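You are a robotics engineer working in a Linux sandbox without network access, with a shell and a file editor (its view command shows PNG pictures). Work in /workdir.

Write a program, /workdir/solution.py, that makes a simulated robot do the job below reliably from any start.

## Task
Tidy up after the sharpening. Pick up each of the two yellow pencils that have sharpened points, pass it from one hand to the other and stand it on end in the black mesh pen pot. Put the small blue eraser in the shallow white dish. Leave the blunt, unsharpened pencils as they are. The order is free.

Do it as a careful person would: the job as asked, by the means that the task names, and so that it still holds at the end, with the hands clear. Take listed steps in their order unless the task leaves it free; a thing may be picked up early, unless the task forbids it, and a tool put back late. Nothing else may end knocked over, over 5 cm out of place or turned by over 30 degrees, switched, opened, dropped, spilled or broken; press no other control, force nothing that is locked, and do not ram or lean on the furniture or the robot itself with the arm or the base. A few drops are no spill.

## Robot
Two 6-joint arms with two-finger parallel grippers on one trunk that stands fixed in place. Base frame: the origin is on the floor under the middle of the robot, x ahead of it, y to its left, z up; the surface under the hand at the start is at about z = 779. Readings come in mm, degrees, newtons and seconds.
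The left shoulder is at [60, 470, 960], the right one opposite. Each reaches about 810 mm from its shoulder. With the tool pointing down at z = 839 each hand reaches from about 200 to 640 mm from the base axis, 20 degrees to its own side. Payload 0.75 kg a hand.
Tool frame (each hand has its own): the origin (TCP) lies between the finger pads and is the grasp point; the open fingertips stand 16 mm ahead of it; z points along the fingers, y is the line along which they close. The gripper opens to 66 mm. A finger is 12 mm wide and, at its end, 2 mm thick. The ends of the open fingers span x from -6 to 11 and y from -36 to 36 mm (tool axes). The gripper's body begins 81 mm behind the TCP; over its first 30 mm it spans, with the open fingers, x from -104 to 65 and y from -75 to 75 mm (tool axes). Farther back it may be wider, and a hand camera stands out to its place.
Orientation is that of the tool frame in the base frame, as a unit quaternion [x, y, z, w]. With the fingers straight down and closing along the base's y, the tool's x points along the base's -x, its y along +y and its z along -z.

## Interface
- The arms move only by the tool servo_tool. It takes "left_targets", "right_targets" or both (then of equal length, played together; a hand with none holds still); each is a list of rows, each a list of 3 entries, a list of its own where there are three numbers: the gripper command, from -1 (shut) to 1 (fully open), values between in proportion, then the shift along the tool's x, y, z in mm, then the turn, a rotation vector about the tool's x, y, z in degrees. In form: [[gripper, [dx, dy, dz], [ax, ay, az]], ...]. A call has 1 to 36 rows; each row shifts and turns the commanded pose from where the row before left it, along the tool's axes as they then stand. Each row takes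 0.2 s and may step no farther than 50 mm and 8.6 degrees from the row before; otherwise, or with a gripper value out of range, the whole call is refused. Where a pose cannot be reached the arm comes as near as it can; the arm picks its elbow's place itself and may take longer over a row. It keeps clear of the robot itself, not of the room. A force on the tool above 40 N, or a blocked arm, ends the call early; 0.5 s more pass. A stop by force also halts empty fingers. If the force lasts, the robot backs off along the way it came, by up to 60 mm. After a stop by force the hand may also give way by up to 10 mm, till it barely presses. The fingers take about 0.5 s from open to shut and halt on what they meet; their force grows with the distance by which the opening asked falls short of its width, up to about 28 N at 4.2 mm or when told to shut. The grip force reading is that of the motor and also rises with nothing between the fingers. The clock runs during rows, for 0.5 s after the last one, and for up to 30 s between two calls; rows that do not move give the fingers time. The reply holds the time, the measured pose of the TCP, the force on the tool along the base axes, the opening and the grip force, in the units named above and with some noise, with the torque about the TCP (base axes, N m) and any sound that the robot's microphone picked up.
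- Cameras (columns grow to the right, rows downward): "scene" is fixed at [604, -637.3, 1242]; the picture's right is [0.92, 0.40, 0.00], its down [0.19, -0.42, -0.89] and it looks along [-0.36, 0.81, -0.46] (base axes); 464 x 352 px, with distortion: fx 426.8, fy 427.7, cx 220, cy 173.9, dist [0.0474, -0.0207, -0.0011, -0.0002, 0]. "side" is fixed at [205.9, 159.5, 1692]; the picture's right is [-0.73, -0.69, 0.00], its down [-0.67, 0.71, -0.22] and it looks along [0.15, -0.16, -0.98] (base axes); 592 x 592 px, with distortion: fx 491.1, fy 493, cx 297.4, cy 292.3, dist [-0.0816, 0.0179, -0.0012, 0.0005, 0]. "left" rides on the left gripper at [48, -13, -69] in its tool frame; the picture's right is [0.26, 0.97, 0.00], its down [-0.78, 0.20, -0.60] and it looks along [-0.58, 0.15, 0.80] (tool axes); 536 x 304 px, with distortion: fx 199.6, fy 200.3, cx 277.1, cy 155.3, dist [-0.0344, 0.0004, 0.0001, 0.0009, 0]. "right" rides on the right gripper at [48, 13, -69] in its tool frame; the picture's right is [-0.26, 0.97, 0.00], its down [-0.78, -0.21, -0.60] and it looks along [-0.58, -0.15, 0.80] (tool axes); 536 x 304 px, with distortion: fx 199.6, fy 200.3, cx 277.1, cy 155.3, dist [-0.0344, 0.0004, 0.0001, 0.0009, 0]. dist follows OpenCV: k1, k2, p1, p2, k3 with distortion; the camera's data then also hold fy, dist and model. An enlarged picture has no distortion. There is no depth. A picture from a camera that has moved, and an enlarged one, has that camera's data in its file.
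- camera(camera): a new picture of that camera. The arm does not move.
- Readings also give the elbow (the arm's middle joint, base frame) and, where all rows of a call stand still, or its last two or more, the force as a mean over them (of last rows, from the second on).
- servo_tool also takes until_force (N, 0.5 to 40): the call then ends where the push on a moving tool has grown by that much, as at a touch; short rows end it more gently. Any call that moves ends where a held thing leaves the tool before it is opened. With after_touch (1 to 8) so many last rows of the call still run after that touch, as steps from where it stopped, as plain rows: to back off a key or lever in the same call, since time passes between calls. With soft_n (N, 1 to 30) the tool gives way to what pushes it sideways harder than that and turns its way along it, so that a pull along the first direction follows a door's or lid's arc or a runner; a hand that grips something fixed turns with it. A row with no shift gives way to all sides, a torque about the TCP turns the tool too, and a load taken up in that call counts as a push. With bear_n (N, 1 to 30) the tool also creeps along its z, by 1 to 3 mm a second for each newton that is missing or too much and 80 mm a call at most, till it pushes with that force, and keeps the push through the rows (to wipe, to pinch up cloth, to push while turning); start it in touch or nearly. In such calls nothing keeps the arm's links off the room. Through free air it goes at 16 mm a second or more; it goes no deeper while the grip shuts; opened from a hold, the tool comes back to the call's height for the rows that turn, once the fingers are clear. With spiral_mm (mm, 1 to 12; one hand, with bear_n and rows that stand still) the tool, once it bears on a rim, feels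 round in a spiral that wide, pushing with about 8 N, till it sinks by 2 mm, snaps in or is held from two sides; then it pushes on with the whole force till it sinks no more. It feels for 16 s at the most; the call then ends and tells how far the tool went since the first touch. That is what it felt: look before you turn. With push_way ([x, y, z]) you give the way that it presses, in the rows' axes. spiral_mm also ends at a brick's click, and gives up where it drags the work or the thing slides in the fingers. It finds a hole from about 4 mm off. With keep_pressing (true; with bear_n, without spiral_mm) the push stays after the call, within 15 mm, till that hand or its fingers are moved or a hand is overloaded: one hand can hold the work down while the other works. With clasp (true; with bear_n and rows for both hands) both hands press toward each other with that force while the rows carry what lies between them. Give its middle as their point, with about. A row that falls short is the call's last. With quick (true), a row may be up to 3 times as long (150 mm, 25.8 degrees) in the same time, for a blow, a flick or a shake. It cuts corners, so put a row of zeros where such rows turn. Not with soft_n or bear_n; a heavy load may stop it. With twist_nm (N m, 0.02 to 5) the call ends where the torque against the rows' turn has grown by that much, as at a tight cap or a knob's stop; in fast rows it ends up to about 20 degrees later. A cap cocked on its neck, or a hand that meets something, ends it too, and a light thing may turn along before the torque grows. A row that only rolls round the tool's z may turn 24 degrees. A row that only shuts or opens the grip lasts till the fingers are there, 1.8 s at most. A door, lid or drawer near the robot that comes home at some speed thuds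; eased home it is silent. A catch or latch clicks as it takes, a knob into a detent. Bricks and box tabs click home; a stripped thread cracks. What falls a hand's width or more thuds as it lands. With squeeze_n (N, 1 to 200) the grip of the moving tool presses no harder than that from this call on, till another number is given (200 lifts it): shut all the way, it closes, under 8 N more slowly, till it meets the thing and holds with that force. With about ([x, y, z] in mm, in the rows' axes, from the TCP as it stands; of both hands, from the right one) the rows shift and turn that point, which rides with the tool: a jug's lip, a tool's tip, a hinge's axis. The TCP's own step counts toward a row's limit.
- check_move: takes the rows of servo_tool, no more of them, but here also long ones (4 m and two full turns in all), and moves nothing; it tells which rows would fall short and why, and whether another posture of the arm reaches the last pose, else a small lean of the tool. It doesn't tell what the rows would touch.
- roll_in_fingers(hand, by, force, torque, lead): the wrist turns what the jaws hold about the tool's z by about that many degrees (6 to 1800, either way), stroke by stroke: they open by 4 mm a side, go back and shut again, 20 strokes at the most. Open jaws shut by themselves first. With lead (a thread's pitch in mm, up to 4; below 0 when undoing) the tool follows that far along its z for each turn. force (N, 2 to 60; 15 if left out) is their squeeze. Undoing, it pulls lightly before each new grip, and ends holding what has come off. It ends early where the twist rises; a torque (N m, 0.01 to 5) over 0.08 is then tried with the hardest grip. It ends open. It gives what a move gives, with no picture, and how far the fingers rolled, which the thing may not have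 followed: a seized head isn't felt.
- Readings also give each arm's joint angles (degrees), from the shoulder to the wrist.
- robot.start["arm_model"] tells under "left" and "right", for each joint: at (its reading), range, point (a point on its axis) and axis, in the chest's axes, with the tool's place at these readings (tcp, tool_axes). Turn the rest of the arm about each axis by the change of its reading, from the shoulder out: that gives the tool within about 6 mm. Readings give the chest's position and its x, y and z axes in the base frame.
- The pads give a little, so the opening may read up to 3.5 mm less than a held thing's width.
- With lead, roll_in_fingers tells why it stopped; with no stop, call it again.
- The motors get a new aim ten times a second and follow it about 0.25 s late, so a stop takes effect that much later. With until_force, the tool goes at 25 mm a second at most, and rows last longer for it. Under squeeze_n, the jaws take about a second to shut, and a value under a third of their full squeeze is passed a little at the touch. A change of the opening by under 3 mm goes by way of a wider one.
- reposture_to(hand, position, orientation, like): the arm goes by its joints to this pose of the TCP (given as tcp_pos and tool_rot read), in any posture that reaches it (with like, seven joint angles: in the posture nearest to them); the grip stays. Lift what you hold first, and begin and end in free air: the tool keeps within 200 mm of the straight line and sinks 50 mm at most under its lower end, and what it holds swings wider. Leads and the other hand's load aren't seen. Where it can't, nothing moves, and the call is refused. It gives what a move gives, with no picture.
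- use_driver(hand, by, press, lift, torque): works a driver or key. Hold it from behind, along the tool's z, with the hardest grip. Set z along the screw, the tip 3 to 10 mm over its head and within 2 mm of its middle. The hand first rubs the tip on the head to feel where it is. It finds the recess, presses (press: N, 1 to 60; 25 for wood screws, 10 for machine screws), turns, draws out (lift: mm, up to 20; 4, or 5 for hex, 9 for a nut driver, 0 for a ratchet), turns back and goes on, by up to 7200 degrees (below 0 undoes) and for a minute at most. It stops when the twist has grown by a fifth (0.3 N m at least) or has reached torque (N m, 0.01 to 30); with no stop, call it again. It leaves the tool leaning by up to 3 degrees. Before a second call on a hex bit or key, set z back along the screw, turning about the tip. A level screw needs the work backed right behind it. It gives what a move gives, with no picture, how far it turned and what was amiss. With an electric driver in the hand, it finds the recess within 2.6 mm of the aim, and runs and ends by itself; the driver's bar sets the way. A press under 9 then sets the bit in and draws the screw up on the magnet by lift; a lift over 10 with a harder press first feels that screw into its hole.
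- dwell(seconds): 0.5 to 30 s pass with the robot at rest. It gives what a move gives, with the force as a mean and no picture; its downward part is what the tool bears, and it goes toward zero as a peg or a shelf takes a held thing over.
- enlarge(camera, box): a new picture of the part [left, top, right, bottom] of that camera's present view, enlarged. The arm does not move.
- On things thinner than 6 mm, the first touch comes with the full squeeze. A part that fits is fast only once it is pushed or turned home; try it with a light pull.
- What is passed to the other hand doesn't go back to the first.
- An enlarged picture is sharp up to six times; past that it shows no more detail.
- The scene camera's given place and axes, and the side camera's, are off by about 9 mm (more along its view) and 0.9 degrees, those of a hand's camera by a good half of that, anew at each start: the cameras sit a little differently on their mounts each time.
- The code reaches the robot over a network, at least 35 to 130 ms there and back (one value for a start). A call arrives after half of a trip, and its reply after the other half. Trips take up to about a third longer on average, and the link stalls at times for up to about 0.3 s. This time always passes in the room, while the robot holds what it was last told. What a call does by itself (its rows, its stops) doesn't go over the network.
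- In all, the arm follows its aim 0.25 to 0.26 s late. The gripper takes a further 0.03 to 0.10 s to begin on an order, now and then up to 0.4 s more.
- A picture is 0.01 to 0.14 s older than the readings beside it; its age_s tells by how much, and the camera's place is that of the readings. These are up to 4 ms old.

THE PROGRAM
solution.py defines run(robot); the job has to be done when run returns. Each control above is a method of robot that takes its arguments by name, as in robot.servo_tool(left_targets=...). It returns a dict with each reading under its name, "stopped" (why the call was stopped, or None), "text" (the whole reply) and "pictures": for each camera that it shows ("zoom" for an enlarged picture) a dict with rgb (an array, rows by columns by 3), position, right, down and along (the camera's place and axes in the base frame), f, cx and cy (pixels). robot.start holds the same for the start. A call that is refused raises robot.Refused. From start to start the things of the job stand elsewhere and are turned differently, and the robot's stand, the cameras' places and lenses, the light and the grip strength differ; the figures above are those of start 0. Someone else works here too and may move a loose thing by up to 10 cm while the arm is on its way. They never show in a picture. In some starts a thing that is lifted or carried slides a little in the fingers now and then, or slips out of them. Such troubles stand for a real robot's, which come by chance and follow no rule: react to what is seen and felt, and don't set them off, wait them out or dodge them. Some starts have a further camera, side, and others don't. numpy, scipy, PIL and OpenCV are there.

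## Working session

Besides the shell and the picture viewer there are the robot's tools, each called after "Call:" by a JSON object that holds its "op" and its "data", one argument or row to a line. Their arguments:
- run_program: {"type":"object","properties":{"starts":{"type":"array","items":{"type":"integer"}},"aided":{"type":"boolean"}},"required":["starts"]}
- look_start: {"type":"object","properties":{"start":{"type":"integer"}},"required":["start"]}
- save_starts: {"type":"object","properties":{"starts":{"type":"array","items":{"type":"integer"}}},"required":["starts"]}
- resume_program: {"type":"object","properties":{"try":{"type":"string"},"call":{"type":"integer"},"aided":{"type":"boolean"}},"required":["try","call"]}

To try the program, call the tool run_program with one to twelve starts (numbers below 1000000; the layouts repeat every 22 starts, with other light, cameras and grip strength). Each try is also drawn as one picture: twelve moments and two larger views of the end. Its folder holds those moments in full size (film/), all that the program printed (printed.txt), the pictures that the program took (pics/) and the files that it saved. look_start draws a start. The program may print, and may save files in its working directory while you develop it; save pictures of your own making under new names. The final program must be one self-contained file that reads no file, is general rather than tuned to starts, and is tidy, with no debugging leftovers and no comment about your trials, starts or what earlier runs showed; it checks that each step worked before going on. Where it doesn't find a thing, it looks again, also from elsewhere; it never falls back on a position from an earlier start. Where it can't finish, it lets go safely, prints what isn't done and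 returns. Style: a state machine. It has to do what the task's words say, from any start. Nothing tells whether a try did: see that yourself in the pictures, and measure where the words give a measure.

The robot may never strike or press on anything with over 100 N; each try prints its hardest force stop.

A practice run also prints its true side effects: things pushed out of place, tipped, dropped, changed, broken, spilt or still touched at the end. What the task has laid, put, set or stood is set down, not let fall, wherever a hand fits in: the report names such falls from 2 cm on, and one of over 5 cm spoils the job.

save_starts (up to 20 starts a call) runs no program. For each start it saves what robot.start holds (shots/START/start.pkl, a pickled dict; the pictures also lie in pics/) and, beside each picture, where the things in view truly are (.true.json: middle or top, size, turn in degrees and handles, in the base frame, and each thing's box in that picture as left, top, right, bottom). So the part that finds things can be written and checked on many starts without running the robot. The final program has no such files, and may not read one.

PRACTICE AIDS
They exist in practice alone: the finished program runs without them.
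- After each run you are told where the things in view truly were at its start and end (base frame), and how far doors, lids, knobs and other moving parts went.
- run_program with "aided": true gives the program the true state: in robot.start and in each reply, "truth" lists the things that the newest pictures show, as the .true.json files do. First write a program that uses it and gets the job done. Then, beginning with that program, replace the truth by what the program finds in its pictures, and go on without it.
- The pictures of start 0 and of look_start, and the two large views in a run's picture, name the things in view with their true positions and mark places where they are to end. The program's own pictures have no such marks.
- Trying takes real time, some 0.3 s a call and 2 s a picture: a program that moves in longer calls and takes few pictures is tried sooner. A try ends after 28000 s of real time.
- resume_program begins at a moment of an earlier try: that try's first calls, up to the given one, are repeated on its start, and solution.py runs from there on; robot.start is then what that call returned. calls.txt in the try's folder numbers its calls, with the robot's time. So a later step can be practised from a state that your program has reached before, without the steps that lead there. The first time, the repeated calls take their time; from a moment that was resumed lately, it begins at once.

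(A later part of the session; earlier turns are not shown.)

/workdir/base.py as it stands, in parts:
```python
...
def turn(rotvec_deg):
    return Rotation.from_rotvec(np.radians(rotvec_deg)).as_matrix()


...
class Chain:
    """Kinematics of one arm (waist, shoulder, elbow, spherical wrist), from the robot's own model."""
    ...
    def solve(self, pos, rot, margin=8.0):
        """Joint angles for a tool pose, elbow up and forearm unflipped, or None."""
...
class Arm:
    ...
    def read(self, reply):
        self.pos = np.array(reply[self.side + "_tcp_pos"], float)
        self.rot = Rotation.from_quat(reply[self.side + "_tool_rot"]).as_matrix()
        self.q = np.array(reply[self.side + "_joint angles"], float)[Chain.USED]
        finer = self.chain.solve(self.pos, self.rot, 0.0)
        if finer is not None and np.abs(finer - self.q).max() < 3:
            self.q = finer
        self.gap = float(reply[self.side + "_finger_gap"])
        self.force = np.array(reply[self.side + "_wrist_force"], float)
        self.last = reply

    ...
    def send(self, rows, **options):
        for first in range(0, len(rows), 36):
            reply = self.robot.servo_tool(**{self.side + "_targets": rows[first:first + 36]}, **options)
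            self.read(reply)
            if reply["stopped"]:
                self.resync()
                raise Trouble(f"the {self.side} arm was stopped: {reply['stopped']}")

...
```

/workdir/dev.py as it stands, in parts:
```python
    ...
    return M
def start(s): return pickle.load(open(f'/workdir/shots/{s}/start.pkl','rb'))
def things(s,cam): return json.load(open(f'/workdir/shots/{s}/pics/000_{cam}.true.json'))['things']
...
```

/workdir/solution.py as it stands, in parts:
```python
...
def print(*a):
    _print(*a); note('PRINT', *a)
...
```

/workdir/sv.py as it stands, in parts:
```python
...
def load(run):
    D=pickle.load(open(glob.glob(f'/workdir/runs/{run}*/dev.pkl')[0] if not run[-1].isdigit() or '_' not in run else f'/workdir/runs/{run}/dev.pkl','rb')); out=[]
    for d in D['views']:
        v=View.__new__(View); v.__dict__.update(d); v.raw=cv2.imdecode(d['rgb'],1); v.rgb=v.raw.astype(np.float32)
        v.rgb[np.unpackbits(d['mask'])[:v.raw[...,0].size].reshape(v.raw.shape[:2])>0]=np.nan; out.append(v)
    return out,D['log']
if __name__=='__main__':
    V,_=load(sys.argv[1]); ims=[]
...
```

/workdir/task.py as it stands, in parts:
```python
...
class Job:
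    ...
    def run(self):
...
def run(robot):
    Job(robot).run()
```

Call:
{"op": "run_program", "data": {
  "starts": [1,2,6,13]
}}

```text
start 1: the program ran to its end; ended at 495 s after 331 calls; force stops 0; side effects: none; picture: runs/009_start1/film.png
truly, at the start (base frame, mm): sharpened pencil middle [510.0, -30.0, 789.0], turned 180.0 degrees; pen pot top [641.0, 85.0, 764.0], turned -130.0 degrees; sharpened pencil middle [509.0, -105.0, 789.0], turned -174.0 degrees; small block eraser middle [495.0, -246.0, 789.0], turned 109.0 degrees; eraser dish middle [371.0, 191.0, 770.0], turned -10.0 degrees; steel ruler middle [353.0, -121.0, 780.0], turned -90.0 degrees; small block eraser middle [349.0, 180.0, 768.0], turned 2.0 degrees; small block eraser middle [354.0, 209.0, 768.0], turned -16.0 degrees; small block eraser middle [388.0, 173.0, 768.0], turned -7.0 degrees; electric pencil sharpener middle [373.0, 341.0, 840.0], turned -96.0 degrees; shavings bin middle [360.0, 353.0, 859.0], turned -96.0 degrees; small barrel plug middle [364.0, 287.0, 781.0], turned -6.0 degrees; sticky note middle [550.0, -152.0, 785.0], turned -84.0 degrees; square work board middle [562.0, -151.0, 782.0], turned -89.0 degrees; extension cord middle [434.0, 331.0, 710.0]; pen pot middle [641.0, 85.0, 809.0], turned -130.0 degrees
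truly, at the end (base frame, mm): sharpened pencil middle [653.0, 68.0, 842.0], turned 153.0 degrees; pen pot top [640.0, 86.0, 764.0], turned -130.0 degrees; sharpened pencil middle [657.0, 77.0, 842.0], turned 150.0 degrees; small block eraser middle [395.0, 199.0, 768.0], turned 171.0 degrees; eraser dish middle [374.0, 190.0, 770.0], turned -10.0 degrees; electric pencil sharpener middle [373.0, 341.0, 840.0], turned -96.0 degrees; small barrel plug middle [364.0, 287.0, 781.0], turned -6.0 degrees; small block eraser middle [357.0, 208.0, 768.0], turned -16.0 degrees; small block eraser middle [352.0, 179.0, 768.0], turned 2.0 degrees; steel ruler middle [353.0, -121.0, 780.0], turned -90.0 degrees; small block eraser middle [391.0, 172.0, 768.0], turned -7.0 degrees; sharpener lead middle [448.0, 422.0, 771.0]; extension cord middle [434.0, 331.0, 710.0]; sticky note middle [551.0, -151.0, 785.0], turned -84.0 degrees; square work board middle [563.0, -150.0, 782.0], turned -89.0 degrees; thick black cable middle [334.0, -531.0, 753.0]
truly, parts that move: clamp lever turns from -3 (shut) to 75 (open) degrees: -0.5 at the start, -0.5 to -0.5 on the way, -0.5 at the end
PICK_PENCIL: the right hand did not get the pencil
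PICK_PENCIL: the right hand did not get the pencil
STAND_PENCIL: the pot is not in sight
PICK_ERASER: the fingers did not come down round the thing

start 2: the program ran to its end; ended at 754 s after 447 calls; force stops 3, the hardest at 40 N; side effects: none; picture: runs/009_start2/film.png
truly, at the start (base frame, mm): sharpened pencil middle [510.0, -30.0, 789.0], turned 180.0 degrees; pen pot top [496.0, 141.0, 764.0], turned 162.0 degrees; sharpened pencil middle [509.0, -105.0, 789.0], turned -174.0 degrees; small block eraser middle [526.0, -203.0, 789.0], turned 133.0 degrees; eraser dish middle [341.0, 180.0, 770.0], turned 13.0 degrees; electric pencil sharpener middle [373.0, 341.0, 840.0], turned -96.0 degrees; small block eraser middle [364.0, 170.0, 768.0], turned 16.0 degrees; small barrel plug middle [364.0, 287.0, 781.0], turned -6.0 degrees; small block eraser middle [318.0, 190.0, 768.0], turned 7.0 degrees; small block eraser middle [325.0, 161.0, 768.0], turned 25.0 degrees; pen pot middle [496.0, 141.0, 809.0], turned 162.0 degrees; extension cord middle [434.0, 331.0, 710.0]; steel ruler middle [353.0, -121.0, 780.0], turned -90.0 degrees; sharpener lead middle [448.0, 422.0, 771.0]; sticky note middle [550.0, -152.0, 785.0], turned -84.0 degrees; square work board middle [561.0, -151.0, 782.0], turned -89.0 degrees
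truly, at the end (base frame, mm): sharpened pencil middle [604.0, 75.0, 764.0], turned 132.0 degrees; pen pot top [496.0, 141.0, 764.0], turned 162.0 degrees; sharpened pencil middle [515.0, 135.0, 842.0], turned 148.0 degrees; small block eraser middle [373.0, 195.0, 768.0], turned 0.0 degrees; eraser dish middle [349.0, 179.0, 770.0], turned 11.0 degrees; electric pencil sharpener middle [373.0, 341.0, 840.0], turned -96.0 degrees; small barrel plug middle [364.0, 287.0, 781.0], turned -6.0 degrees; small block eraser middle [326.0, 189.0, 768.0], turned 5.0 degrees; small block eraser middle [332.0, 161.0, 768.0], turned 23.0 degrees; small block eraser middle [371.0, 168.0, 768.0], turned 14.0 degrees; steel ruler middle [353.0, -121.0, 780.0], turned -90.0 degrees; pen pot middle [496.0, 141.0, 809.0], turned 162.0 degrees; sharpener lead middle [448.0, 422.0, 771.0]; extension cord middle [434.0, 331.0, 710.0]; sticky note middle [551.0, -152.0, 785.0], turned -84.0 degrees; square work board middle [562.0, -151.0, 782.0], turned -89.0 degrees
PICK_PENCIL: the right hand did not get the pencil
RECOVER: the right arm was stopped: stopped in row 3 (right hand): the force on the tool passed its limit at 40 N (the readings are from after the stop); the commanded pose is now the measured one
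RECOVER: the right arm was stopped: stopped in row 3 (right hand): the force on the tool passed its limit at 40 N (the readings are from after the stop); the commanded pose is now the measured one
RECOVER: the right arm was stopped: stopped in row 3 (right hand): the force on the tool passed its limit at 40 N (the readings are from after the stop); the commanded pose is now the measured one
PASS_PENCIL: the left hand did not get the pencil
PASS_PENCIL: the left hand did not get the pencil
STAND_PENCIL: the pencil is not in the left hand
PASS_PENCIL: the left hand did not get the pencil
STAND_PENCIL: the pencil is not in the left hand
PICK_PENCIL: no sharpened pencil was found
PICK_PENCIL: no sharpened pencil was found
Not done: 1 of the sharpened pencils not seen standing in the pot.

start 6: the program ran to its end; ended at 564 s after 354 calls; force stops 0; side effects: none; picture: runs/009_start6/film.png
truly, at the start (base frame, mm): sharpened pencil middle [460.0, -80.0, 789.0], turned 180.0 degrees; pen pot top [478.0, 22.0, 764.0], turned -23.0 degrees; sharpened pencil middle [459.0, -155.0, 789.0], turned -174.0 degrees; small block eraser middle [461.0, -283.0, 789.0], turned 15.0 degrees; eraser dish middle [320.0, 92.0, 770.0], turned -95.0 degrees; small block eraser middle [336.0, 111.0, 768.0], turned -101.0 degrees; small block eraser middle [307.0, 113.0, 768.0], turned -83.0 degrees; small block eraser middle [304.0, 73.0, 768.0], turned -92.0 degrees; electric pencil sharpener middle [323.0, 291.0, 840.0], turned -96.0 degrees; pen pot middle [478.0, 22.0, 809.0], turned -23.0 degrees; small barrel plug middle [314.0, 237.0, 781.0], turned -6.0 degrees; sticky note middle [500.0, -202.0, 785.0], turned -84.0 degrees; square work board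 middle [511.0, -201.0, 782.0], turned -89.0 degrees; steel ruler middle [303.0, -171.0, 780.0], turned -90.0 degrees; extension cord middle [384.0, 281.0, 710.0]; sharpener lead middle [398.0, 372.0, 771.0]
truly, at the end (base frame, mm): sharpened pencil middle [462.0, -83.0, 789.0], turned -179.0 degrees; pen pot top [478.0, 22.0, 764.0], turned -23.0 degrees; sharpened pencil middle [460.0, -155.0, 789.0], turned -174.0 degrees; small block eraser middle [729.0, 138.0, 764.0], turned 0.0 degrees; eraser dish middle [320.0, 92.0, 770.0], turned -95.0 degrees; shavings bin middle [310.0, 303.0, 859.0], turned -96.0 degrees; electric pencil sharpener middle [323.0, 291.0, 840.0], turned -96.0 degrees; small barrel plug middle [314.0, 237.0, 781.0], turned -6.0 degrees; steel ruler middle [303.0, -171.0, 780.0], turned -90.0 degrees; small block eraser middle [307.0, 113.0, 768.0], turned -83.0 degrees; small block eraser middle [336.0, 111.0, 768.0], turned -101.0 degrees; sharpener lead middle [398.0, 372.0, 771.0]; small block eraser middle [304.0, 73.0, 768.0], turned -92.0 degrees; extension cord middle [384.0, 281.0, 710.0]; sticky note middle [501.0, -202.0, 785.0], turned -84.0 degrees; square work board middle [513.0, -201.0, 782.0], turned -89.0 degrees
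truly, parts that move: clamp lever turns from -3 (shut) to 75 (open) degrees: -0.5 at the start, -0.5 to -0.5 on the way, -0.5 at the end; outlet switch turns from -9 (shut) to 9 (open) degrees: 9 at the start, 9 to 9 on the way, 9 at the end
PASS_PENCIL: the left hand does not see the pencil
PASS_PENCIL: the pencil does not stand as expected in the right hand
PASS_PENCIL: the pencil does not stand as expected in the right hand
PASS_PENCIL: the pencil does not stand as expected in the right hand
PASS_PENCIL: the pencil does not stand as expected in the right hand
PASS_PENCIL: the pencil does not stand as expected in the right hand
PASS_PENCIL: the pencil does not stand as expected in the right hand
PASS_PENCIL: the pencil does not stand as expected in the right hand
PASS_PENCIL: the pencil does not stand as expected in the right hand
PASS_PENCIL: the pencil does not stand as expected in the right hand
PLACE_ERASER: the left arm was stopped: stopped in row 19 (left hand): the held thing left the tool; the commanded pose is now the measured one
RECOVER: the eraser is not in the left hand
PICK_ERASER: the left hand cannot get there
PICK_ERASER: the left hand cannot get there
PICK_ERASER: the left hand cannot get there
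PICK_ERASER: the left hand cannot get there
PICK_ERASER: the left hand cannot get there
PICK_ERASER: the left hand cannot get there
Not done: 2 of the sharpened pencils not seen standing in the pot.
Not done: the blue eraser is not seen in the dish.

start 13: the program ran to its end; ended at 438 s after 276 calls; force stops 0; side effects: none; picture: runs/009_start13/film.png
truly, at the start (base frame, mm): sharpened pencil middle [510.0, -30.0, 789.0], turned -180.0 degrees; pen pot top [602.0, 173.0, 764.0], turned 25.0 degrees; sharpened pencil middle [509.0, -105.0, 789.0], turned -174.0 degrees; small block eraser middle [568.0, -191.0, 789.0], turned 180.0 degrees; eraser dish middle [363.0, 142.0, 770.0], turned 45.0 degrees; steel ruler middle [353.0, -121.0, 780.0], turned -90.0 degrees; small block eraser middle [359.0, 118.0, 768.0], turned 57.0 degrees; small block eraser middle [339.0, 138.0, 768.0], turned 39.0 degrees; small block eraser middle [387.0, 146.0, 768.0], turned 48.0 degrees; small barrel plug middle [364.0, 287.0, 781.0], turned -6.0 degrees; electric pencil sharpener middle [373.0, 341.0, 840.0], turned -96.0 degrees; shavings bin middle [360.0, 353.0, 859.0], turned -96.0 degrees; sticky note middle [550.0, -152.0, 785.0], turned -84.0 degrees; square work board middle [562.0, -151.0, 782.0], turned -89.0 degrees; pen pot middle [602.0, 173.0, 809.0], turned 25.0 degrees; extension cord middle [434.0, 331.0, 710.0]
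truly, at the end (base frame, mm): sharpened pencil middle [511.0, -28.0, 789.0], turned 179.0 degrees; pen pot top [602.0, 173.0, 764.0], turned 25.0 degrees; sharpened pencil middle [531.0, -103.0, 789.0], turned 180.0 degrees; small block eraser middle [370.0, 155.0, 768.0], turned -135.0 degrees; eraser dish middle [363.0, 140.0, 770.0], turned 45.0 degrees; electric pencil sharpener middle [373.0, 341.0, 840.0], turned -96.0 degrees; small barrel plug middle [364.0, 287.0, 781.0], turned -6.0 degrees; steel ruler middle [353.0, -121.0, 780.0], turned -90.0 degrees; small block eraser middle [338.0, 135.0, 768.0], turned 39.0 degrees; small block eraser middle [359.0, 116.0, 768.0], turned 57.0 degrees; small block eraser middle [387.0, 144.0, 768.0], turned 48.0 degrees; sharpener lead middle [448.0, 422.0, 771.0]; sticky note middle [550.0, -152.0, 785.0], turned -84.0 degrees; extension cord middle [434.0, 331.0, 710.0]; square work board middle [562.0, -151.0, 782.0], turned -89.0 degrees; thick black cable middle [334.0, -531.0, 753.0]
PICK_PENCIL: the right hand did not get the pencil
PASS_PENCIL: the pencil does not stand as expected in the right hand
PASS_PENCIL: the left hand does not see the pencil
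PASS_PENCIL: the left hand does not see the pencil
PASS_PENCIL: the left hand does not see the pencil
PASS_PENCIL: the pencil does not stand as expected in the right hand
PASS_PENCIL: the left hand does not see the pencil
PASS_PENCIL: the pencil does not stand as expected in the right hand
PASS_PENCIL: the pencil does not stand as expected in the right hand
PASS_PENCIL: the pencil does not stand as expected in the right hand
PICK_ERASER: the right hand did not get the eraser
PICK_ERASER: the left hand stayed behind
RECOVER: the left hand stayed behind
Not done: 2 of the sharpened pencils not seen standing in the pot.
```

```bash
cd /workdir && cut -c1-190 runs/009_start1/notes.txt | grep -v "leads\|grip pose\|CHOOSE" | head -120
```

```text
[c0 v-1 0s] == SURVEY
[c4 v1 8s] calib left [ 5.04 -1.14 -6.3 ] 89.58
[c4 v2 8s] inspect dish left [390. 178. 780.] Sighting(score=0.6869418025016785, pos=([373.1 , 190.98, 775.15]), yaw=(170.625)) True
[c8 v5 12s] inspect pot left [657.  73. 764.] Sighting(score=np.float32(0.97203374), pos=([644.,  78., 764.]), yaw=0.0) True
[c9 v5 16s] == PICK_PENCIL
[c13 v7 22s] calib right [-3.25  5.04  0.6 ] 89.93
[c13 v8 22s] pencil 0.51 [514.5  -27.59 788.75] 149.0 [0.25 0.1 ]
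[c13 v8 22s] pencil 0.49 [ 511.92 -100.77  788.75] 148.09 [0.2  0.05]
[c13 v8 22s] inspect sharpened pencil right [524.   -42.   788.75] Sighting(score=0.6127172708511353, pos=([514.5 , -27.59, 788.75]), yaw=-0.2738428591089678) True
[c15 v9 25s] refind [ 28.99 121.06  -1.06]
[c18 v10 28s] refind [ 28.99 123.07  -0.46]
[c25 v11 35s] refind [ 32.05 101.83   1.43]
[c25 v11 35s] straddle [469.88 -27.92 799.26] [ 0.37  0.36 -0.35]
[c26 v11 36s] grasp right 0.0 [-43.12  -0.32  18.33] [-0.99 -0.01  0.14]
[c27 v11 38s] PRINT PICK_PENCIL: the right hand did not get the pencil
[c27 v11 38s] == RECOVER
[c31 v11 48s] == PICK_PENCIL
[c33 v12 51s] pencil 0.49 [ 513.54 -101.88  788.75] 149.03 [0.22 0.06]
[c33 v12 51s] pencil 0.51 [558.1  -27.98 788.75] 64.03 [0.03 0.12]
[c33 v12 51s] inspect sharpened pencil right [ 511.92 -100.77  788.75] Sighting(score=0.6210054159164429, pos=([ 513.54, -101.88,  788.75]), yaw=5.863000416481787) True
[c35 v13 54s] refind [ 28.99 122.09  -0.93]
[c37 v14 56s] refind [ 29.   123.14  -0.21]
[c48 v15 68s] refind [ 29.06 120.9    1.54]
[c48 v15 68s] straddle [ 469.76 -106.08  790.84] [ 1.   -0.27 -0.9 ]
[c49 v15 69s] grasp right 6.6 [-42.29  -1.56  18.76] [-0.99 -0.02  0.14]
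[c50 v15 71s] == PASS_PENCIL
[c55 v17 84s] handover [[ 423.76  -58.6   967.03] [ 426.88  -56.19 1044.27] [ 423.94  -58.46  971.39] [ 426.94  -56.15 1045.61]] [0.04 0.03 1.  ] [ 9.03 14.47 99.82]
[c57 v18 86s] taking [-0.64 -1.36 29.54] [-0.96 -0.01 -0.28]
[c59 v19 88s] taking [-1.54 -0.17 -0.88] [-0.96 -0.01 -0.28]
[c61 v19 90s] grasp left 4.6 [58.89  1.13 16.16] [-0.96 -0.02 -0.27]
[c64 v19 94s] == STAND_PENCIL
[c64 v19 94s] free line ((28.0), ([-9.96,  6.69,  0.  ]), ([ 0.19, -0.13,  0.97]))
[c70 v20 108s] pot 0.9 [ 1. 19.  0.] 0.6 [-2.72 10.31  1.38]
[c72 v21 113s] pot 0.73 [ 7. 31.  0.] 0.55 [ 1.62 11.    0.  ]
[c72 v21 113s] ends [[ -2.28  -5.13 146.03] [ 18.07 -21.12 264.29] [ -2.57  -4.91 144.36] [ 18.49 -21.44 266.72]]
[c72 v21 113s] foot [ 4.23 -9.11  0.  ] [ 0.17 -0.13  0.98] [ 0.19 -0.13  0.97] 150.22
[c77 v22 119s] pot 0.61 [ 7. 25.  0.] 0.52 [1.54 2.41 0.56]
[c77 v22 119s] inside [[  3.91  -2.44  17.41] [ 28.57 -18.47 137.88]] [0.59 2.2 ]
[c86 v22 130s] touched True [ 0.03 -1.03  5.49]
[c89 v22 136s] == CHECK_POT
[c92 v23 142s] pot 0.67 [ 7. 25.  0.] 0.5 [ 0.93 -1.58  2.23]
[c94 v24 146s] pot 0.9 [13. 13.  0.] 0.57 [-2.22  1.99  1.37]
[c94 v24 146s] standing 0.97 [-31.5   22.31   0.  ] [ 57.89 -38.74 156.15]
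[c94 v24 146s] standing 0.26 [ 7.88 38.06  0.  ] [ 54.82 -37.04 168.09]
[c94 v24 146s] == PICK_PENCIL
[c96 v25 150s] pencil 0.51 [560.79 -27.24 788.75] 61.88 [0.   0.12]
[c96 v25 150s] inspect sharpened pencil right [ 511.92 -100.77  788.75] None False
[c100 v28 156s] pencil 0.51 [515.98 -26.86 788.75] 149.98 [0.25 0.08]
[c100 v28 156s] inspect sharpened pencil right [526.   -42.   788.75] Sighting(score=0.6209316849708557, pos=([515.98, -26.86, 788.75]), yaw=-0.1369163930245613) True
[c104 v29 161s] refind [ 29.98 121.1   -0.93]
[c106 v30 163s] refind [ 28.99 123.04  -0.23]
[c113 v31 170s] refind [36.16 80.21  2.94]
[c113 v31 170s] straddle [473.54 -25.1  809.2 ] [2.55 0.01 0.17]
[c114 v31 172s] grasp right 0.0 [-39.36  -0.52  23.36] [-0.96 -0.    0.27]
[c115 v31 173s] PRINT PICK_PENCIL: the right hand did not get the pencil
[c115 v31 173s] == RECOVER
[c119 v31 181s] == PICK_PENCIL
[c121 v32 185s] pencil 0.51 [563.42 -26.77 788.75] 57.0 [0.   0.09]
[c121 v32 185s] inspect sharpened pencil right [ 511.92 -100.77  788.75] None False
[c125 v35 191s] pencil 0.51 [516.49 -26.65 788.75] 148.98 [0.26 0.08]
[c125 v35 191s] inspect sharpened pencil right [526.   -42.   788.75] Sighting(score=0.6212306022644043, pos=([516.49, -26.65, 788.75]), yaw=-0.1369345727848835) True
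[c127 v36 194s] refind [ 29.98 120.1   -0.93]
[c130 v37 196s] refind [ 29.99 122.04  -0.23]
[c143 v38 210s] refind [ 31.04 115.16   0.63]
[c143 v38 210s] straddle [471.71 -26.6  792.37] [ 0.22 -0.71 -0.44]
[c144 v38 212s] grasp right 7.0 [-42.1   -0.96  23.99] [-0.97 -0.01  0.26]
[c145 v38 214s] == PASS_PENCIL
[c151 v40 229s] handover [[ 424.74  -52.95 1002.82] [ 429.07  -59.72 1074.2 ] [ 424.52  -52.61  999.22] [ 429.12  -59.8  1075.03]] [ 0.06 -0.09  0.99] [ 10.16   6.88 103.01]
[c153 v41 231s] taking [-2.07  1.73 29.67] [-0.96  0.01 -0.28]
[c155 v42 233s] taking [-0.42 -0.16 -0.83] [-0.96  0.01 -0.28]
[c157 v42 235s] grasp left 3.6 [59.14  0.14 16.11] [-0.96  0.   -0.28]
[c160 v42 240s] == STAND_PENCIL
[c160 v42 240s] free line ((16.767899798063883), ([-22.16,  -4.57,   0.  ]), ([ 0.19, -0.12,  0.97]))
[c163 v43 250s] pot 0.86 [13. 13.  0.] 0.57 [-2.72  2.35  1.38]
[c165 v44 254s] pot 0.66 [ 7. 25.  0.] 0.49 [1.29 2.68 0.58]
[c165 v44 254s] ends [[ -4.9  -12.07 144.54] [  6.39 -19.72 267.44] [ -5.24 -11.85 140.92] [  6.36 -19.7  267.12]]
[c165 v44 254s] foot [15.38 -6.23 -1.84] [ 0.09 -0.06  0.99] [ 0.19 -0.12  0.97] 153.32
[c172 v45 264s] pot? Sighting(score=np.float32(0.30787474), pos=([795.2 ,  76.19, 764.  ]), yaw=0.0) Sighting(score=0.05242716521024704, pos=([775.7 ,  59.22, 879.09]), yaw=(0.0))
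[c172 v45 264s] PRINT STAND_PENCIL: the pot is not in sight
[c172 v45 264s] == RECOVER
[c177 v45 274s] == STAND_PENCIL
[c181 v46 285s] inspect pot right [644.2   81.19 764.  ] Sighting(score=np.float32(0.8207173), pos=([655.2 ,  98.19, 764.  ]), yaw=0.0) True
[c182 v46 289s] free line ((16.828164602612258), ([-22.05,  -5.09,   0.  ]), ([ 0.19, -0.12,  0.97]))
[c185 v47 298s] pot 0.87 [-5. -5.  0.] 0.59 [-14.12 -10.36   1.41]
[c187 v48 302s] pot 0.66 [-5. 13.  0.] 0.46 [ -9.99 -15.35   1.98]
[c187 v48 302s] ends [[ -7.68  10.07 146.44] [ 17.12  -3.48 268.5 ] [ -8.55  10.54 142.15] [ 17.01  -3.42 267.98]]
[c187 v48 302s] foot [10.31 17.38  0.47] [ 0.2  -0.11  0.97] [ 0.19 -0.12  0.97] 152.72
[c194 v49 311s] pot 0.56 [ 1. 31.  0.] 0.43 [0.81 5.14 1.19]
[c194 v49 311s] inside [[  1.21  -1.22  11.93] [ 26.53 -16.89 139.5 ]] [1.12 0.78]
[c204 v49 323s] touched True [ 0.61 -0.61  3.95]
[c207 v49 329s] == CHECK_POT
[c210 v50 335s] pot 0.65 [ 1. 31.  0.] 0.46 [-0.93  5.22  1.95]
[c212 v51 340s] pot 0.84 [ 1. 19.  0.] 0.54 [-3.8   9.91  0.7 ]
[c212 v51 340s] standing 0.97 [-31.5   18.38   0.  ] [ 60.53 -36.41 156.94]
[c212 v51 340s] standing 0.48 [-18.38  11.81   0.  ] [-15.97 -67.69 172.55]
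[c212 v51 340s] standing 0.37 [-15.75  30.19   0.  ] [-45.66 -59.54 164.78]
[c212 v51 340s] == PICK_ERASER
[c216 v54 344s] inspect blue eraser right [ 494.17 -268.03  789.5 ] Sighting(score=1.0082512348890305, pos=([ 499.35, -242.07,  789.5 ]), yaw=108.4349479675293) True
[c233 v57 364s] straddle [ 495.84 -241.15  790.21] [ 0.79  1.23 -0.26]
[c234 v57 365s] grasp right 16.3 [ 3.52  1.4  11.97] [-1.   -0.    0.07]
[c235 v57 367s] == LAY_DOWN
[c251 v57 392s] == PICK_ERASER
[c253 v58 396s] inspect blue eraser left [ 450.86 -108.05  790.84] Sighting(score=0.8339628577232361, pos=([ 454.21, -111.54,  790.84]), yaw=126.02741241455078) True
[c268 v61 412s] straddle [ 454.43 -114.35  799.75] [19.8  -1.67 -0.78]
[c275 v62 420s] straddle [ 441.97 -100.83  806.45] [16.37  0.29  2.95]
[c281 v63 427s] straddle [434.67 -87.11 817.81] [20.8 -4.9 -2.5]
[c283 v63 431s] PRINT PICK_ERASER: the fingers did not come down round the thing
[c283 v63 431s] == RECOVER
[c287 v63 439s] == PICK_ERASER
[c289 v64 443s] inspect blue eraser left [ 454.21 -111.54  790.84] Sighting(score=0.845162570476532, pos=([ 454.22, -111.93,  790.84]), yaw=126.86981201171875) True
[c310 v67 466s] straddle [ 454.51 -113.22  791.77] [3.61 0.08 3.01]
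[c311 v67 467s] grasp left 15.9 [ 4.68  1.11 10.  ] [-0.8   0.05  0.59]
[c312 v67 469s] == PLACE_ERASER
[c314 v68 473s] inspect dish left [373.1  190.98 775.15] Sighting(score=0.8326263427734375, pos=([373.11, 191.17, 777.05]), yaw=(170.625)) True
[c317 v69 478s] dish 0.6 [ 3.41 -1.03 -3.4 ] -0.94
[c319 v70 480s] dish 0.48 [ 0.42 -0.22  2.55] 1.25
[c321 v71 481s] dish 0.43 [-4.04  0.86  1.93] 0.0
[c327 v71 490s] == CHECK_DISH
[c329 v72 492s] inspect dish left [373.11 191.17 777.05] Sighting(score=0.8496061563491821, pos=([377.02, 189.74, 775.13]), yaw=(170.9375)) True
[c330 v73 492s] eraser in dish [(([-18.25, -12.59,  -9.  ]), 0.8030311763286591)]
```

```bash
cd /workdir && cat > td.py <<'E'
import sys,pickle,glob,numpy as np
from scipy.spatial.transform import Rotation as Ro
from base import *
np.set_printoptions(precision=1,suppress=True,linewidth=200)
def replay(run):
    D=pickle.load(open(f'/workdir/runs/{run}/dev.pkl','rb')); s=int(run.split('start')[1])
    st=D.get('start') or pickle.load(open(f'/workdir/shots/{s}/start.pkl','rb'))
    C={h:[np.array(st[h+'_tcp_pos'],float),Ro.from_quat(st[h+'_tool_rot']).as_matrix()] for h in('left','right')}
    ch={h:Chain(st,h) for h in C}; out=[]
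    for i,(n,kw,r) in enumerate(D['log']):
        if n!='servo_tool': continue
        h='left' if 'left_targets' in kw else 'right'
        for g,d,a in kw[h+'_targets']:
            C[h][0]=C[h][0]+C[h][1]@d; C[h][1]=C[h][1]@turn(a)
        p=np.array(r[h+'_tcp_pos']); R=Ro.from_quat(r[h+'_tool_rot']).as_matrix()
        if r['stopped']: C[h]=[p,R]
        qc=ch[h].solve(*C[h],0.0); q=ch[h].solve(p,R,0.0)
        out.append(dict(i=i+1,h=h,n=len(kw[h+'_targets']),cmd=C[h][0].copy(),p=p,q=q,qc=qc,F=np.array(r.get(h+'_mean force',r[h+'_wrist_force'])),gap=r[h+'_finger_gap'],r=r,R=R))
    return out
if __name__=='__main__':
    O=replay(sys.argv[1])
    for a,b in eval(sys.argv[2]):
        for o in O:
            if a<=o['i']<=b: print(o['i'],o['h'][0],o['n'],'p',o['p'],'p-cmd',o['p']-o['cmd'],'F',o['F'],'q',np.array2string(o['q'][[1,2,4]],precision=2) if o['q'] is not None else None,'lag',np.array2string((o['qc']-o['q'])[[1,2,4]],precision=2) if o['qc'] is not None and o['q'] is not None else None,o['gap'])
        print()
E
python td.py 009_start1 "[(16,25),(36,48),(105,113),(259,268)]"
```

```text
16 r 6 p [468.7 -27.4 823.7] p-cmd [-0.6  3.6  7.1] F [3.  4.5 5.1] q [58.2  40.63 75.65] lag [ 0.49  0.39 -0.16] 34.1
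17 r 3 p [468.4 -28.4 820.2] p-cmd [-1.9  1.9  2.3] F [-17.9 -20.    0.8] q [58.47 40.75 75.58] lag [ 0.51 -0.54  0.36] 34.1
19 r 3 p [468.8 -28.6 821.7] p-cmd [-1.8  1.8  2.2] F [-20.  -22.8   0.1] q [58.54 40.32 76.04] lag [ 0.27 -0.1  -0.04] 34.1
20 r 3 p [468.8 -29.7 815.4] p-cmd [0.6 1.8 4.9] F [-2.5 -2.6  3.5] q [58.94 40.75 75.46] lag [ 0.17  0.58 -0.36] 34.1
21 r 3 p [467.9 -29.4 813.6] p-cmd [-0.8 -1.5 -6.4] F [ 0.5  0.4 -0.4] q [58.91 41.14 75.09] lag [-0.8   0.39 -0.38] 34.1
22 r 3 p [467.3 -30.8 807.3] p-cmd [ 0.5 -0.5  2.7] F [-8.  -9.7  2.1] q [59.31 41.55 74.68] lag [ 0.19  0.17 -0.36] 34.1
23 r 3 p [468.9 -27.9 808.2] p-cmd [-0.5 -2.1 -5.7] F [ 0.9 -0.1 -0.1] q [59.31 41.43 73.92] lag [-0.45 -0.18  0.02] 34.1
24 r 3 p [469.1 -27.7 811.1] p-cmd [-0.5 -0.3 -1.3] F [-8.4 -9.9  0.2] q [59.13 41.24 74.22] lag [-0.28  0.31 -0.37] 34.1

36 r 6 p [ 468.1 -107.7  820.7] p-cmd [0.3 3.3 7.2] F [2.2 2.5 5.3] q [43.11 70.42 60.23] lag [ 0.63  0.26 -0.16] 33.8
38 r 3 p [ 468.2 -108.6  819.7] p-cmd [2.5 0.5 5.7] F [-2.7 -3.9  3.2] q [43.15 70.57 60.14] lag [0.59 0.01 0.21] 33.8
39 r 3 p [ 466.8 -107.4  816.2] p-cmd [-0.1 -1.5  3.1] F [-12.5 -12.1   3.2] q [43.59 70.42 60.11] lag [ 0.42 -0.13 -0.41] 33.8
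40 r 3 p [ 468.1 -107.7  814.4] p-cmd [0.4 3.4 6.9] F [2.2 2.9 4.8] q [43.57 70.86 59.18] lag [0.69 0.07 0.13] 33.8
41 r 3 p [ 469.9 -106.   813.3] p-cmd [ 0.1 -0.5  4. ] F [-13.3 -14.    1.9] q [44.16 69.97 59.49] lag [ 0.37  0.13 -0.55] 33.8
42 r 4 p [ 468.7 -106.6  808.7] p-cmd [2.8 2.6 7.2] F [1.1 0.4 3.9] q [44.43 70.42 58.94] lag [ 0.38  0.73 -0.39] 33.8
43 r 3 p [ 468.1 -107.5  805.7] p-cmd [1.4 2.9 7.3] F [2.7 3.  5.1] q [44.71 70.48 58.93] lag [ 0.38  0.76 -0.74] 33.8
44 r 3 p [ 468.1 -107.5  802.7] p-cmd [1.4 2.9 7.3] F [2.3 2.6 6.4] q [44.94 70.67 58.43] lag [ 0.43  0.67 -0.61] 33.7
45 r 3 p [ 468.8 -106.9  802.8] p-cmd [ 1.3  4.3 10.3] F [ 2.1  3.5 11.1] q [44.88 70.8  58.  ] lag [ 0.78  0.62 -0.55] 33.8
46 r 3 p [ 469.7 -106.   802.6] p-cmd [ 2.2  5.3 13.1] F [ 5.   5.9 14.8] q [44.95 70.73 57.68] lag [ 1.    0.76 -0.6 ] 33.1
47 r 3 p [ 469.4 -106.1  803.1] p-cmd [-1.  -0.9 -1.6] F [-10.9  -9.8   0.7] q [44.95 70.6  57.98] lag [-0.12 -0.05 -0.21] 34.2

105 r 6 p [469.2 -28.  822.2] p-cmd [0.5 2.  4.9] F [-4.6 -5.1  3.6] q [53.98 50.16 66.84] lag [ 0.17  0.6  -0.41] 33.6
107 r 3 p [467.1 -29.7 816.8] p-cmd [-0.7 -0.2  0.8] F [-3.9 -3.6  2.1] q [54.08 50.92 66.46] lag [ 0.11 -0.05 -0.19] 33.6
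108 r 3 p [469.2 -28.2 820.8] p-cmd [ 0.8 -1.4 -1.2] F [-14.5 -19.2  -0.1] q [54.15 50.07 66.87] lag [-0.19  0.16 -0.22] 33.6
109 r 3 p [469.1 -27.  819.3] p-cmd [1.5 0.3 4. ] F [ -7.7 -10.    2.9] q [54.23 50.22 66.35] lag [ 0.18  0.39 -0.32] 33.6
110 r 4 p [470.1 -26.5 817.8] p-cmd [1.5 1.5 5.2] F [3.6 4.5 4.8] q [54.39 50.25 65.91] lag [ 0.25  0.51 -0.24] 33.6
111 r 3 p [470.3 -26.2 816.4] p-cmd [2.6 1.  6.8] F [2.6 2.7 5.1] q [54.45 50.43 65.52] lag [ 0.42  0.47 -0.21] 33.6
112 r 3 p [471.6 -25.  821.1] p-cmd [ 0.1 -1.3 -6.3] F [ -8.9 -11.1  -2.2] q [54.46 49.48 66.27] lag [-1.1   1.02 -0.87] 33.6

259 l 6 p [ 451.1 -108.4  821.8] p-cmd [ 0.3 -0.7  2.8] F [-4.8  5.4  4.2] q [60.14 44.28 39.41] lag [-0.04  0.64 -0.64] 43.9
261 l 3 p [ 450.2 -108.5  820.9] p-cmd [  1.7   3.6 -15.1] F [ 11.3 -16.2  -1.7] q [60.09 44.56 39.18] lag [-1.59  0.74 -0.5 ] 43.9
262 l 3 p [ 449.  -108.6  817.3] p-cmd [3.5 0.5 3. ] F [ 5.  -6.   3.5] q [60.08 45.36 38.21] lag [0.14 0.11 0.25] 43.9
263 l 4 p [ 448.9 -108.5  816.1] p-cmd [3.4 0.6 4.8] F [ 4.6 -4.9  4.6] q [60.14 45.48 38.04] lag [0.34 0.06 0.09] 43.9
264 l 4 p [ 447.6 -107.5  809.7] p-cmd [2.1 1.6 1.4] F [-11.7  17.9   3.6] q [60.61 45.59 37.99] lag [ 0.15 -0.   -0.18] 43.9
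265 l 3 p [ 448.6 -108.1  809.9] p-cmd [-1.1 -0.4  1. ] F [-13.4  19.2   3.8] q [60.82 45.2  38.02] lag [ 0.21 -0.24  0.06] 43.9
266 l 3 p [ 450.4 -109.   810.2] p-cmd [-0.2  0.1  3.1] F [-7.7 10.3  4.4] q [60.98 45.02 37.52] lag [ 0.33 -0.03 -0.34] 43.9
267 l 3 p [ 450.4 -108.9  810. ] p-cmd [ 0.2  1.7 -7.6] F [ 5.9 -8.9  0.4] q [60.97 45.07 37.47] lag [-0.77  0.3  -0.21] 43.9
```

```bash
cd /workdir && grep -l "until_force\|bear_n" runs/*/solution.py exp.py 2>/dev/null; ls runs | head -40 | tr '\n' ' '; python td.py 009_start1 "[(76,87),(130,143)]"
```

```text
runs/003_start0/solution.py
runs/004_start0/solution.py
003_start0 004_start0 005_start1 006_start0 006_start1 006_start10 006_start11 006_start2 006_start3 006_start4 006_start5 006_start6 006_start7 006_start8 006_start9 007_start0 007_start3 008_start1 009_start1 009_start13 009_start2 009_start6 76 l 6 p [662.1  73.9 930.9] p-cmd [ 0.7 -1.2  6.1] F [ 3.1 -2.9  5.5] q [47.46 59.46 13.36] lag [ 0.17  0.82 -0.88] 4.3
78 l 3 p [660.8  71.8 926.4] p-cmd [1.9 0.4 4.9] F [ 4.3 -1.8  5.4] q [47.79 59.78 12.61] lag [ 0.09  0.72 -0.65] 4.3
79 l 3 p [661.5  72.8 924.7] p-cmd [ 0.1 -2.4  5.7] F [ 2.5 -2.9  5.4] q [47.92 59.92 12.28] lag [ 0.15  0.72 -0.64] 4.3
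80 l 3 p [661.5  73.7 922.5] p-cmd [ 0.5 -0.9  6. ] F [ 3.8 -1.9  5.4] q [47.97 60.28 11.86] lag [ 0.3   0.49 -0.55] 4.3
81 l 3 p [662.   72.4 920.7] p-cmd [-1.9 -1.1 -0.4] F [-18.8  11.    2. ] q [48.38 59.85 11.89] lag [ 0.08  0.16 -0.9 ] 4.3
82 l 3 p [660.9  72.4 917. ] p-cmd [2.  0.8 5.5] F [ 3.9 -0.7  5.2] q [48.43 60.56 11.  ] lag [ 0.22  0.47 -0.33] 4.3
83 l 3 p [661.9  72.2 915.9] p-cmd [-2.  -1.4 -0.2] F [-16.3  10.3   3.1] q [48.73 60.28 10.89] lag [ 0.13 -0.02 -0.54] 4.3
84 l 3 p [662.9  73.  915.6] p-cmd [ 1.6 -2.4  9.1] F [ 4.2 -2.3  6.6] q [48.77 60.52 10.15] lag [ 0.29  0.73 -0.11] 4.3
85 l 3 p [662.5  72.7 915.5] p-cmd [ 3.4 -1.5 13.5] F [10.1 -7.   7.7] q [48.75 60.53 10.23] lag [0.51 0.82 0.16] 4.3
86 l 3 p [662.3  72.5 915.7] p-cmd [  0.2   0.7 -12.8] F [ 8.2 -6.3 -0.8] q [48.71 60.63 10.1 ] lag [-1.13  0.25 -0.17] 4.3
87 l 2 p [662.4  71.8 916.1] p-cmd [  0.3  -0.  -12.4] F [ 2.2 -0.9  0.4] q [48.78 60.44 10.17] lag [-1.2   0.44 -0.24] 36.2

131 r 3 p [467.4 -29.6 817.4] p-cmd [ 2.8 -0.4 -0.2] F [4.9 5.4 1.3] q [54.28 50.39 66.97] lag [-0.34  0.6  -0.13] 34.1
132 r 3 p [471.2 -25.1 823.5] p-cmd [ 0.4 -2.3 -7.6] F [-3.8 -5.2 -1. ] q [54.27 49.39 66.64] lag [-0.98  0.54 -0.46] 34.1
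133 r 3 p [468.6 -27.8 819.2] p-cmd [ 0.3  0.5 -7.3] F [ 9.9 12.5 -0.4] q [54.22 50.23 66.62] lag [-0.98  0.49  0.17] 34.1
134 r 3 p [469.4 -26.4 819.6] p-cmd [-1.9  0.5  1.5] F [-13.  -15.    2.4] q [54.2  50.24 66.15] lag [ 0.23 -0.1  -0.26] 34.1
135 r 3 p [470.4 -26.6 816.7] p-cmd [0.9 2.5 4.9] F [3.4 4.9 4.7] q [54.26 50.76 65.27] lag [0.4  0.11 0.26] 34.1
136 r 3 p [469.3 -27.1 813.5] p-cmd [0.3 0.9 2. ] F [-16.8 -20.4   1.5] q [54.81 50.19 65.94] lag [ 0.08  0.23 -0.14] 34.1
137 r 3 p [470.6 -26.4 812.4] p-cmd [1.1 2.7 6.6] F [1.5 2.7 4.8] q [55.09 49.93 65.72] lag [ 0.04  1.2  -0.9 ] 34.1
138 r 3 p [471.  -26.2 809.4] p-cmd [2.5 2.2 6.9] F [3.3 3.8 5.3] q [55.35 50.01 65.29] lag [ 0.02  1.25 -0.82] 34.1
139 r 3 p [469.9 -26.  804.4] p-cmd [2.4 1.5 4.9] F [2.  3.2 4.5] q [55.48 50.73 64.32] lag [ 0.14  0.63 -0.2 ] 34.1
140 r 3 p [469.8 -26.3 803.6] p-cmd [0.8 2.4 6.8] F [ -9.8 -10.5   6.3] q [55.45 50.95 64.12] lag [ 0.42  0.51 -0.35] 33.5
141 r 3 p [469.9 -26.2 803.5] p-cmd [1.8 1.7 9.7] F [-11.4 -12.9   8. ] q [55.5  50.88 64.15] lag [ 0.63  0.68 -0.71] 33.6
142 r 3 p [469.7 -26.4 804.1] p-cmd [ 0.1 -1.4 -3.1] F [-12.8 -15.7   0.3] q [55.61 50.51 64.67] lag [-0.6   0.64 -0.7 ] 33.8
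```

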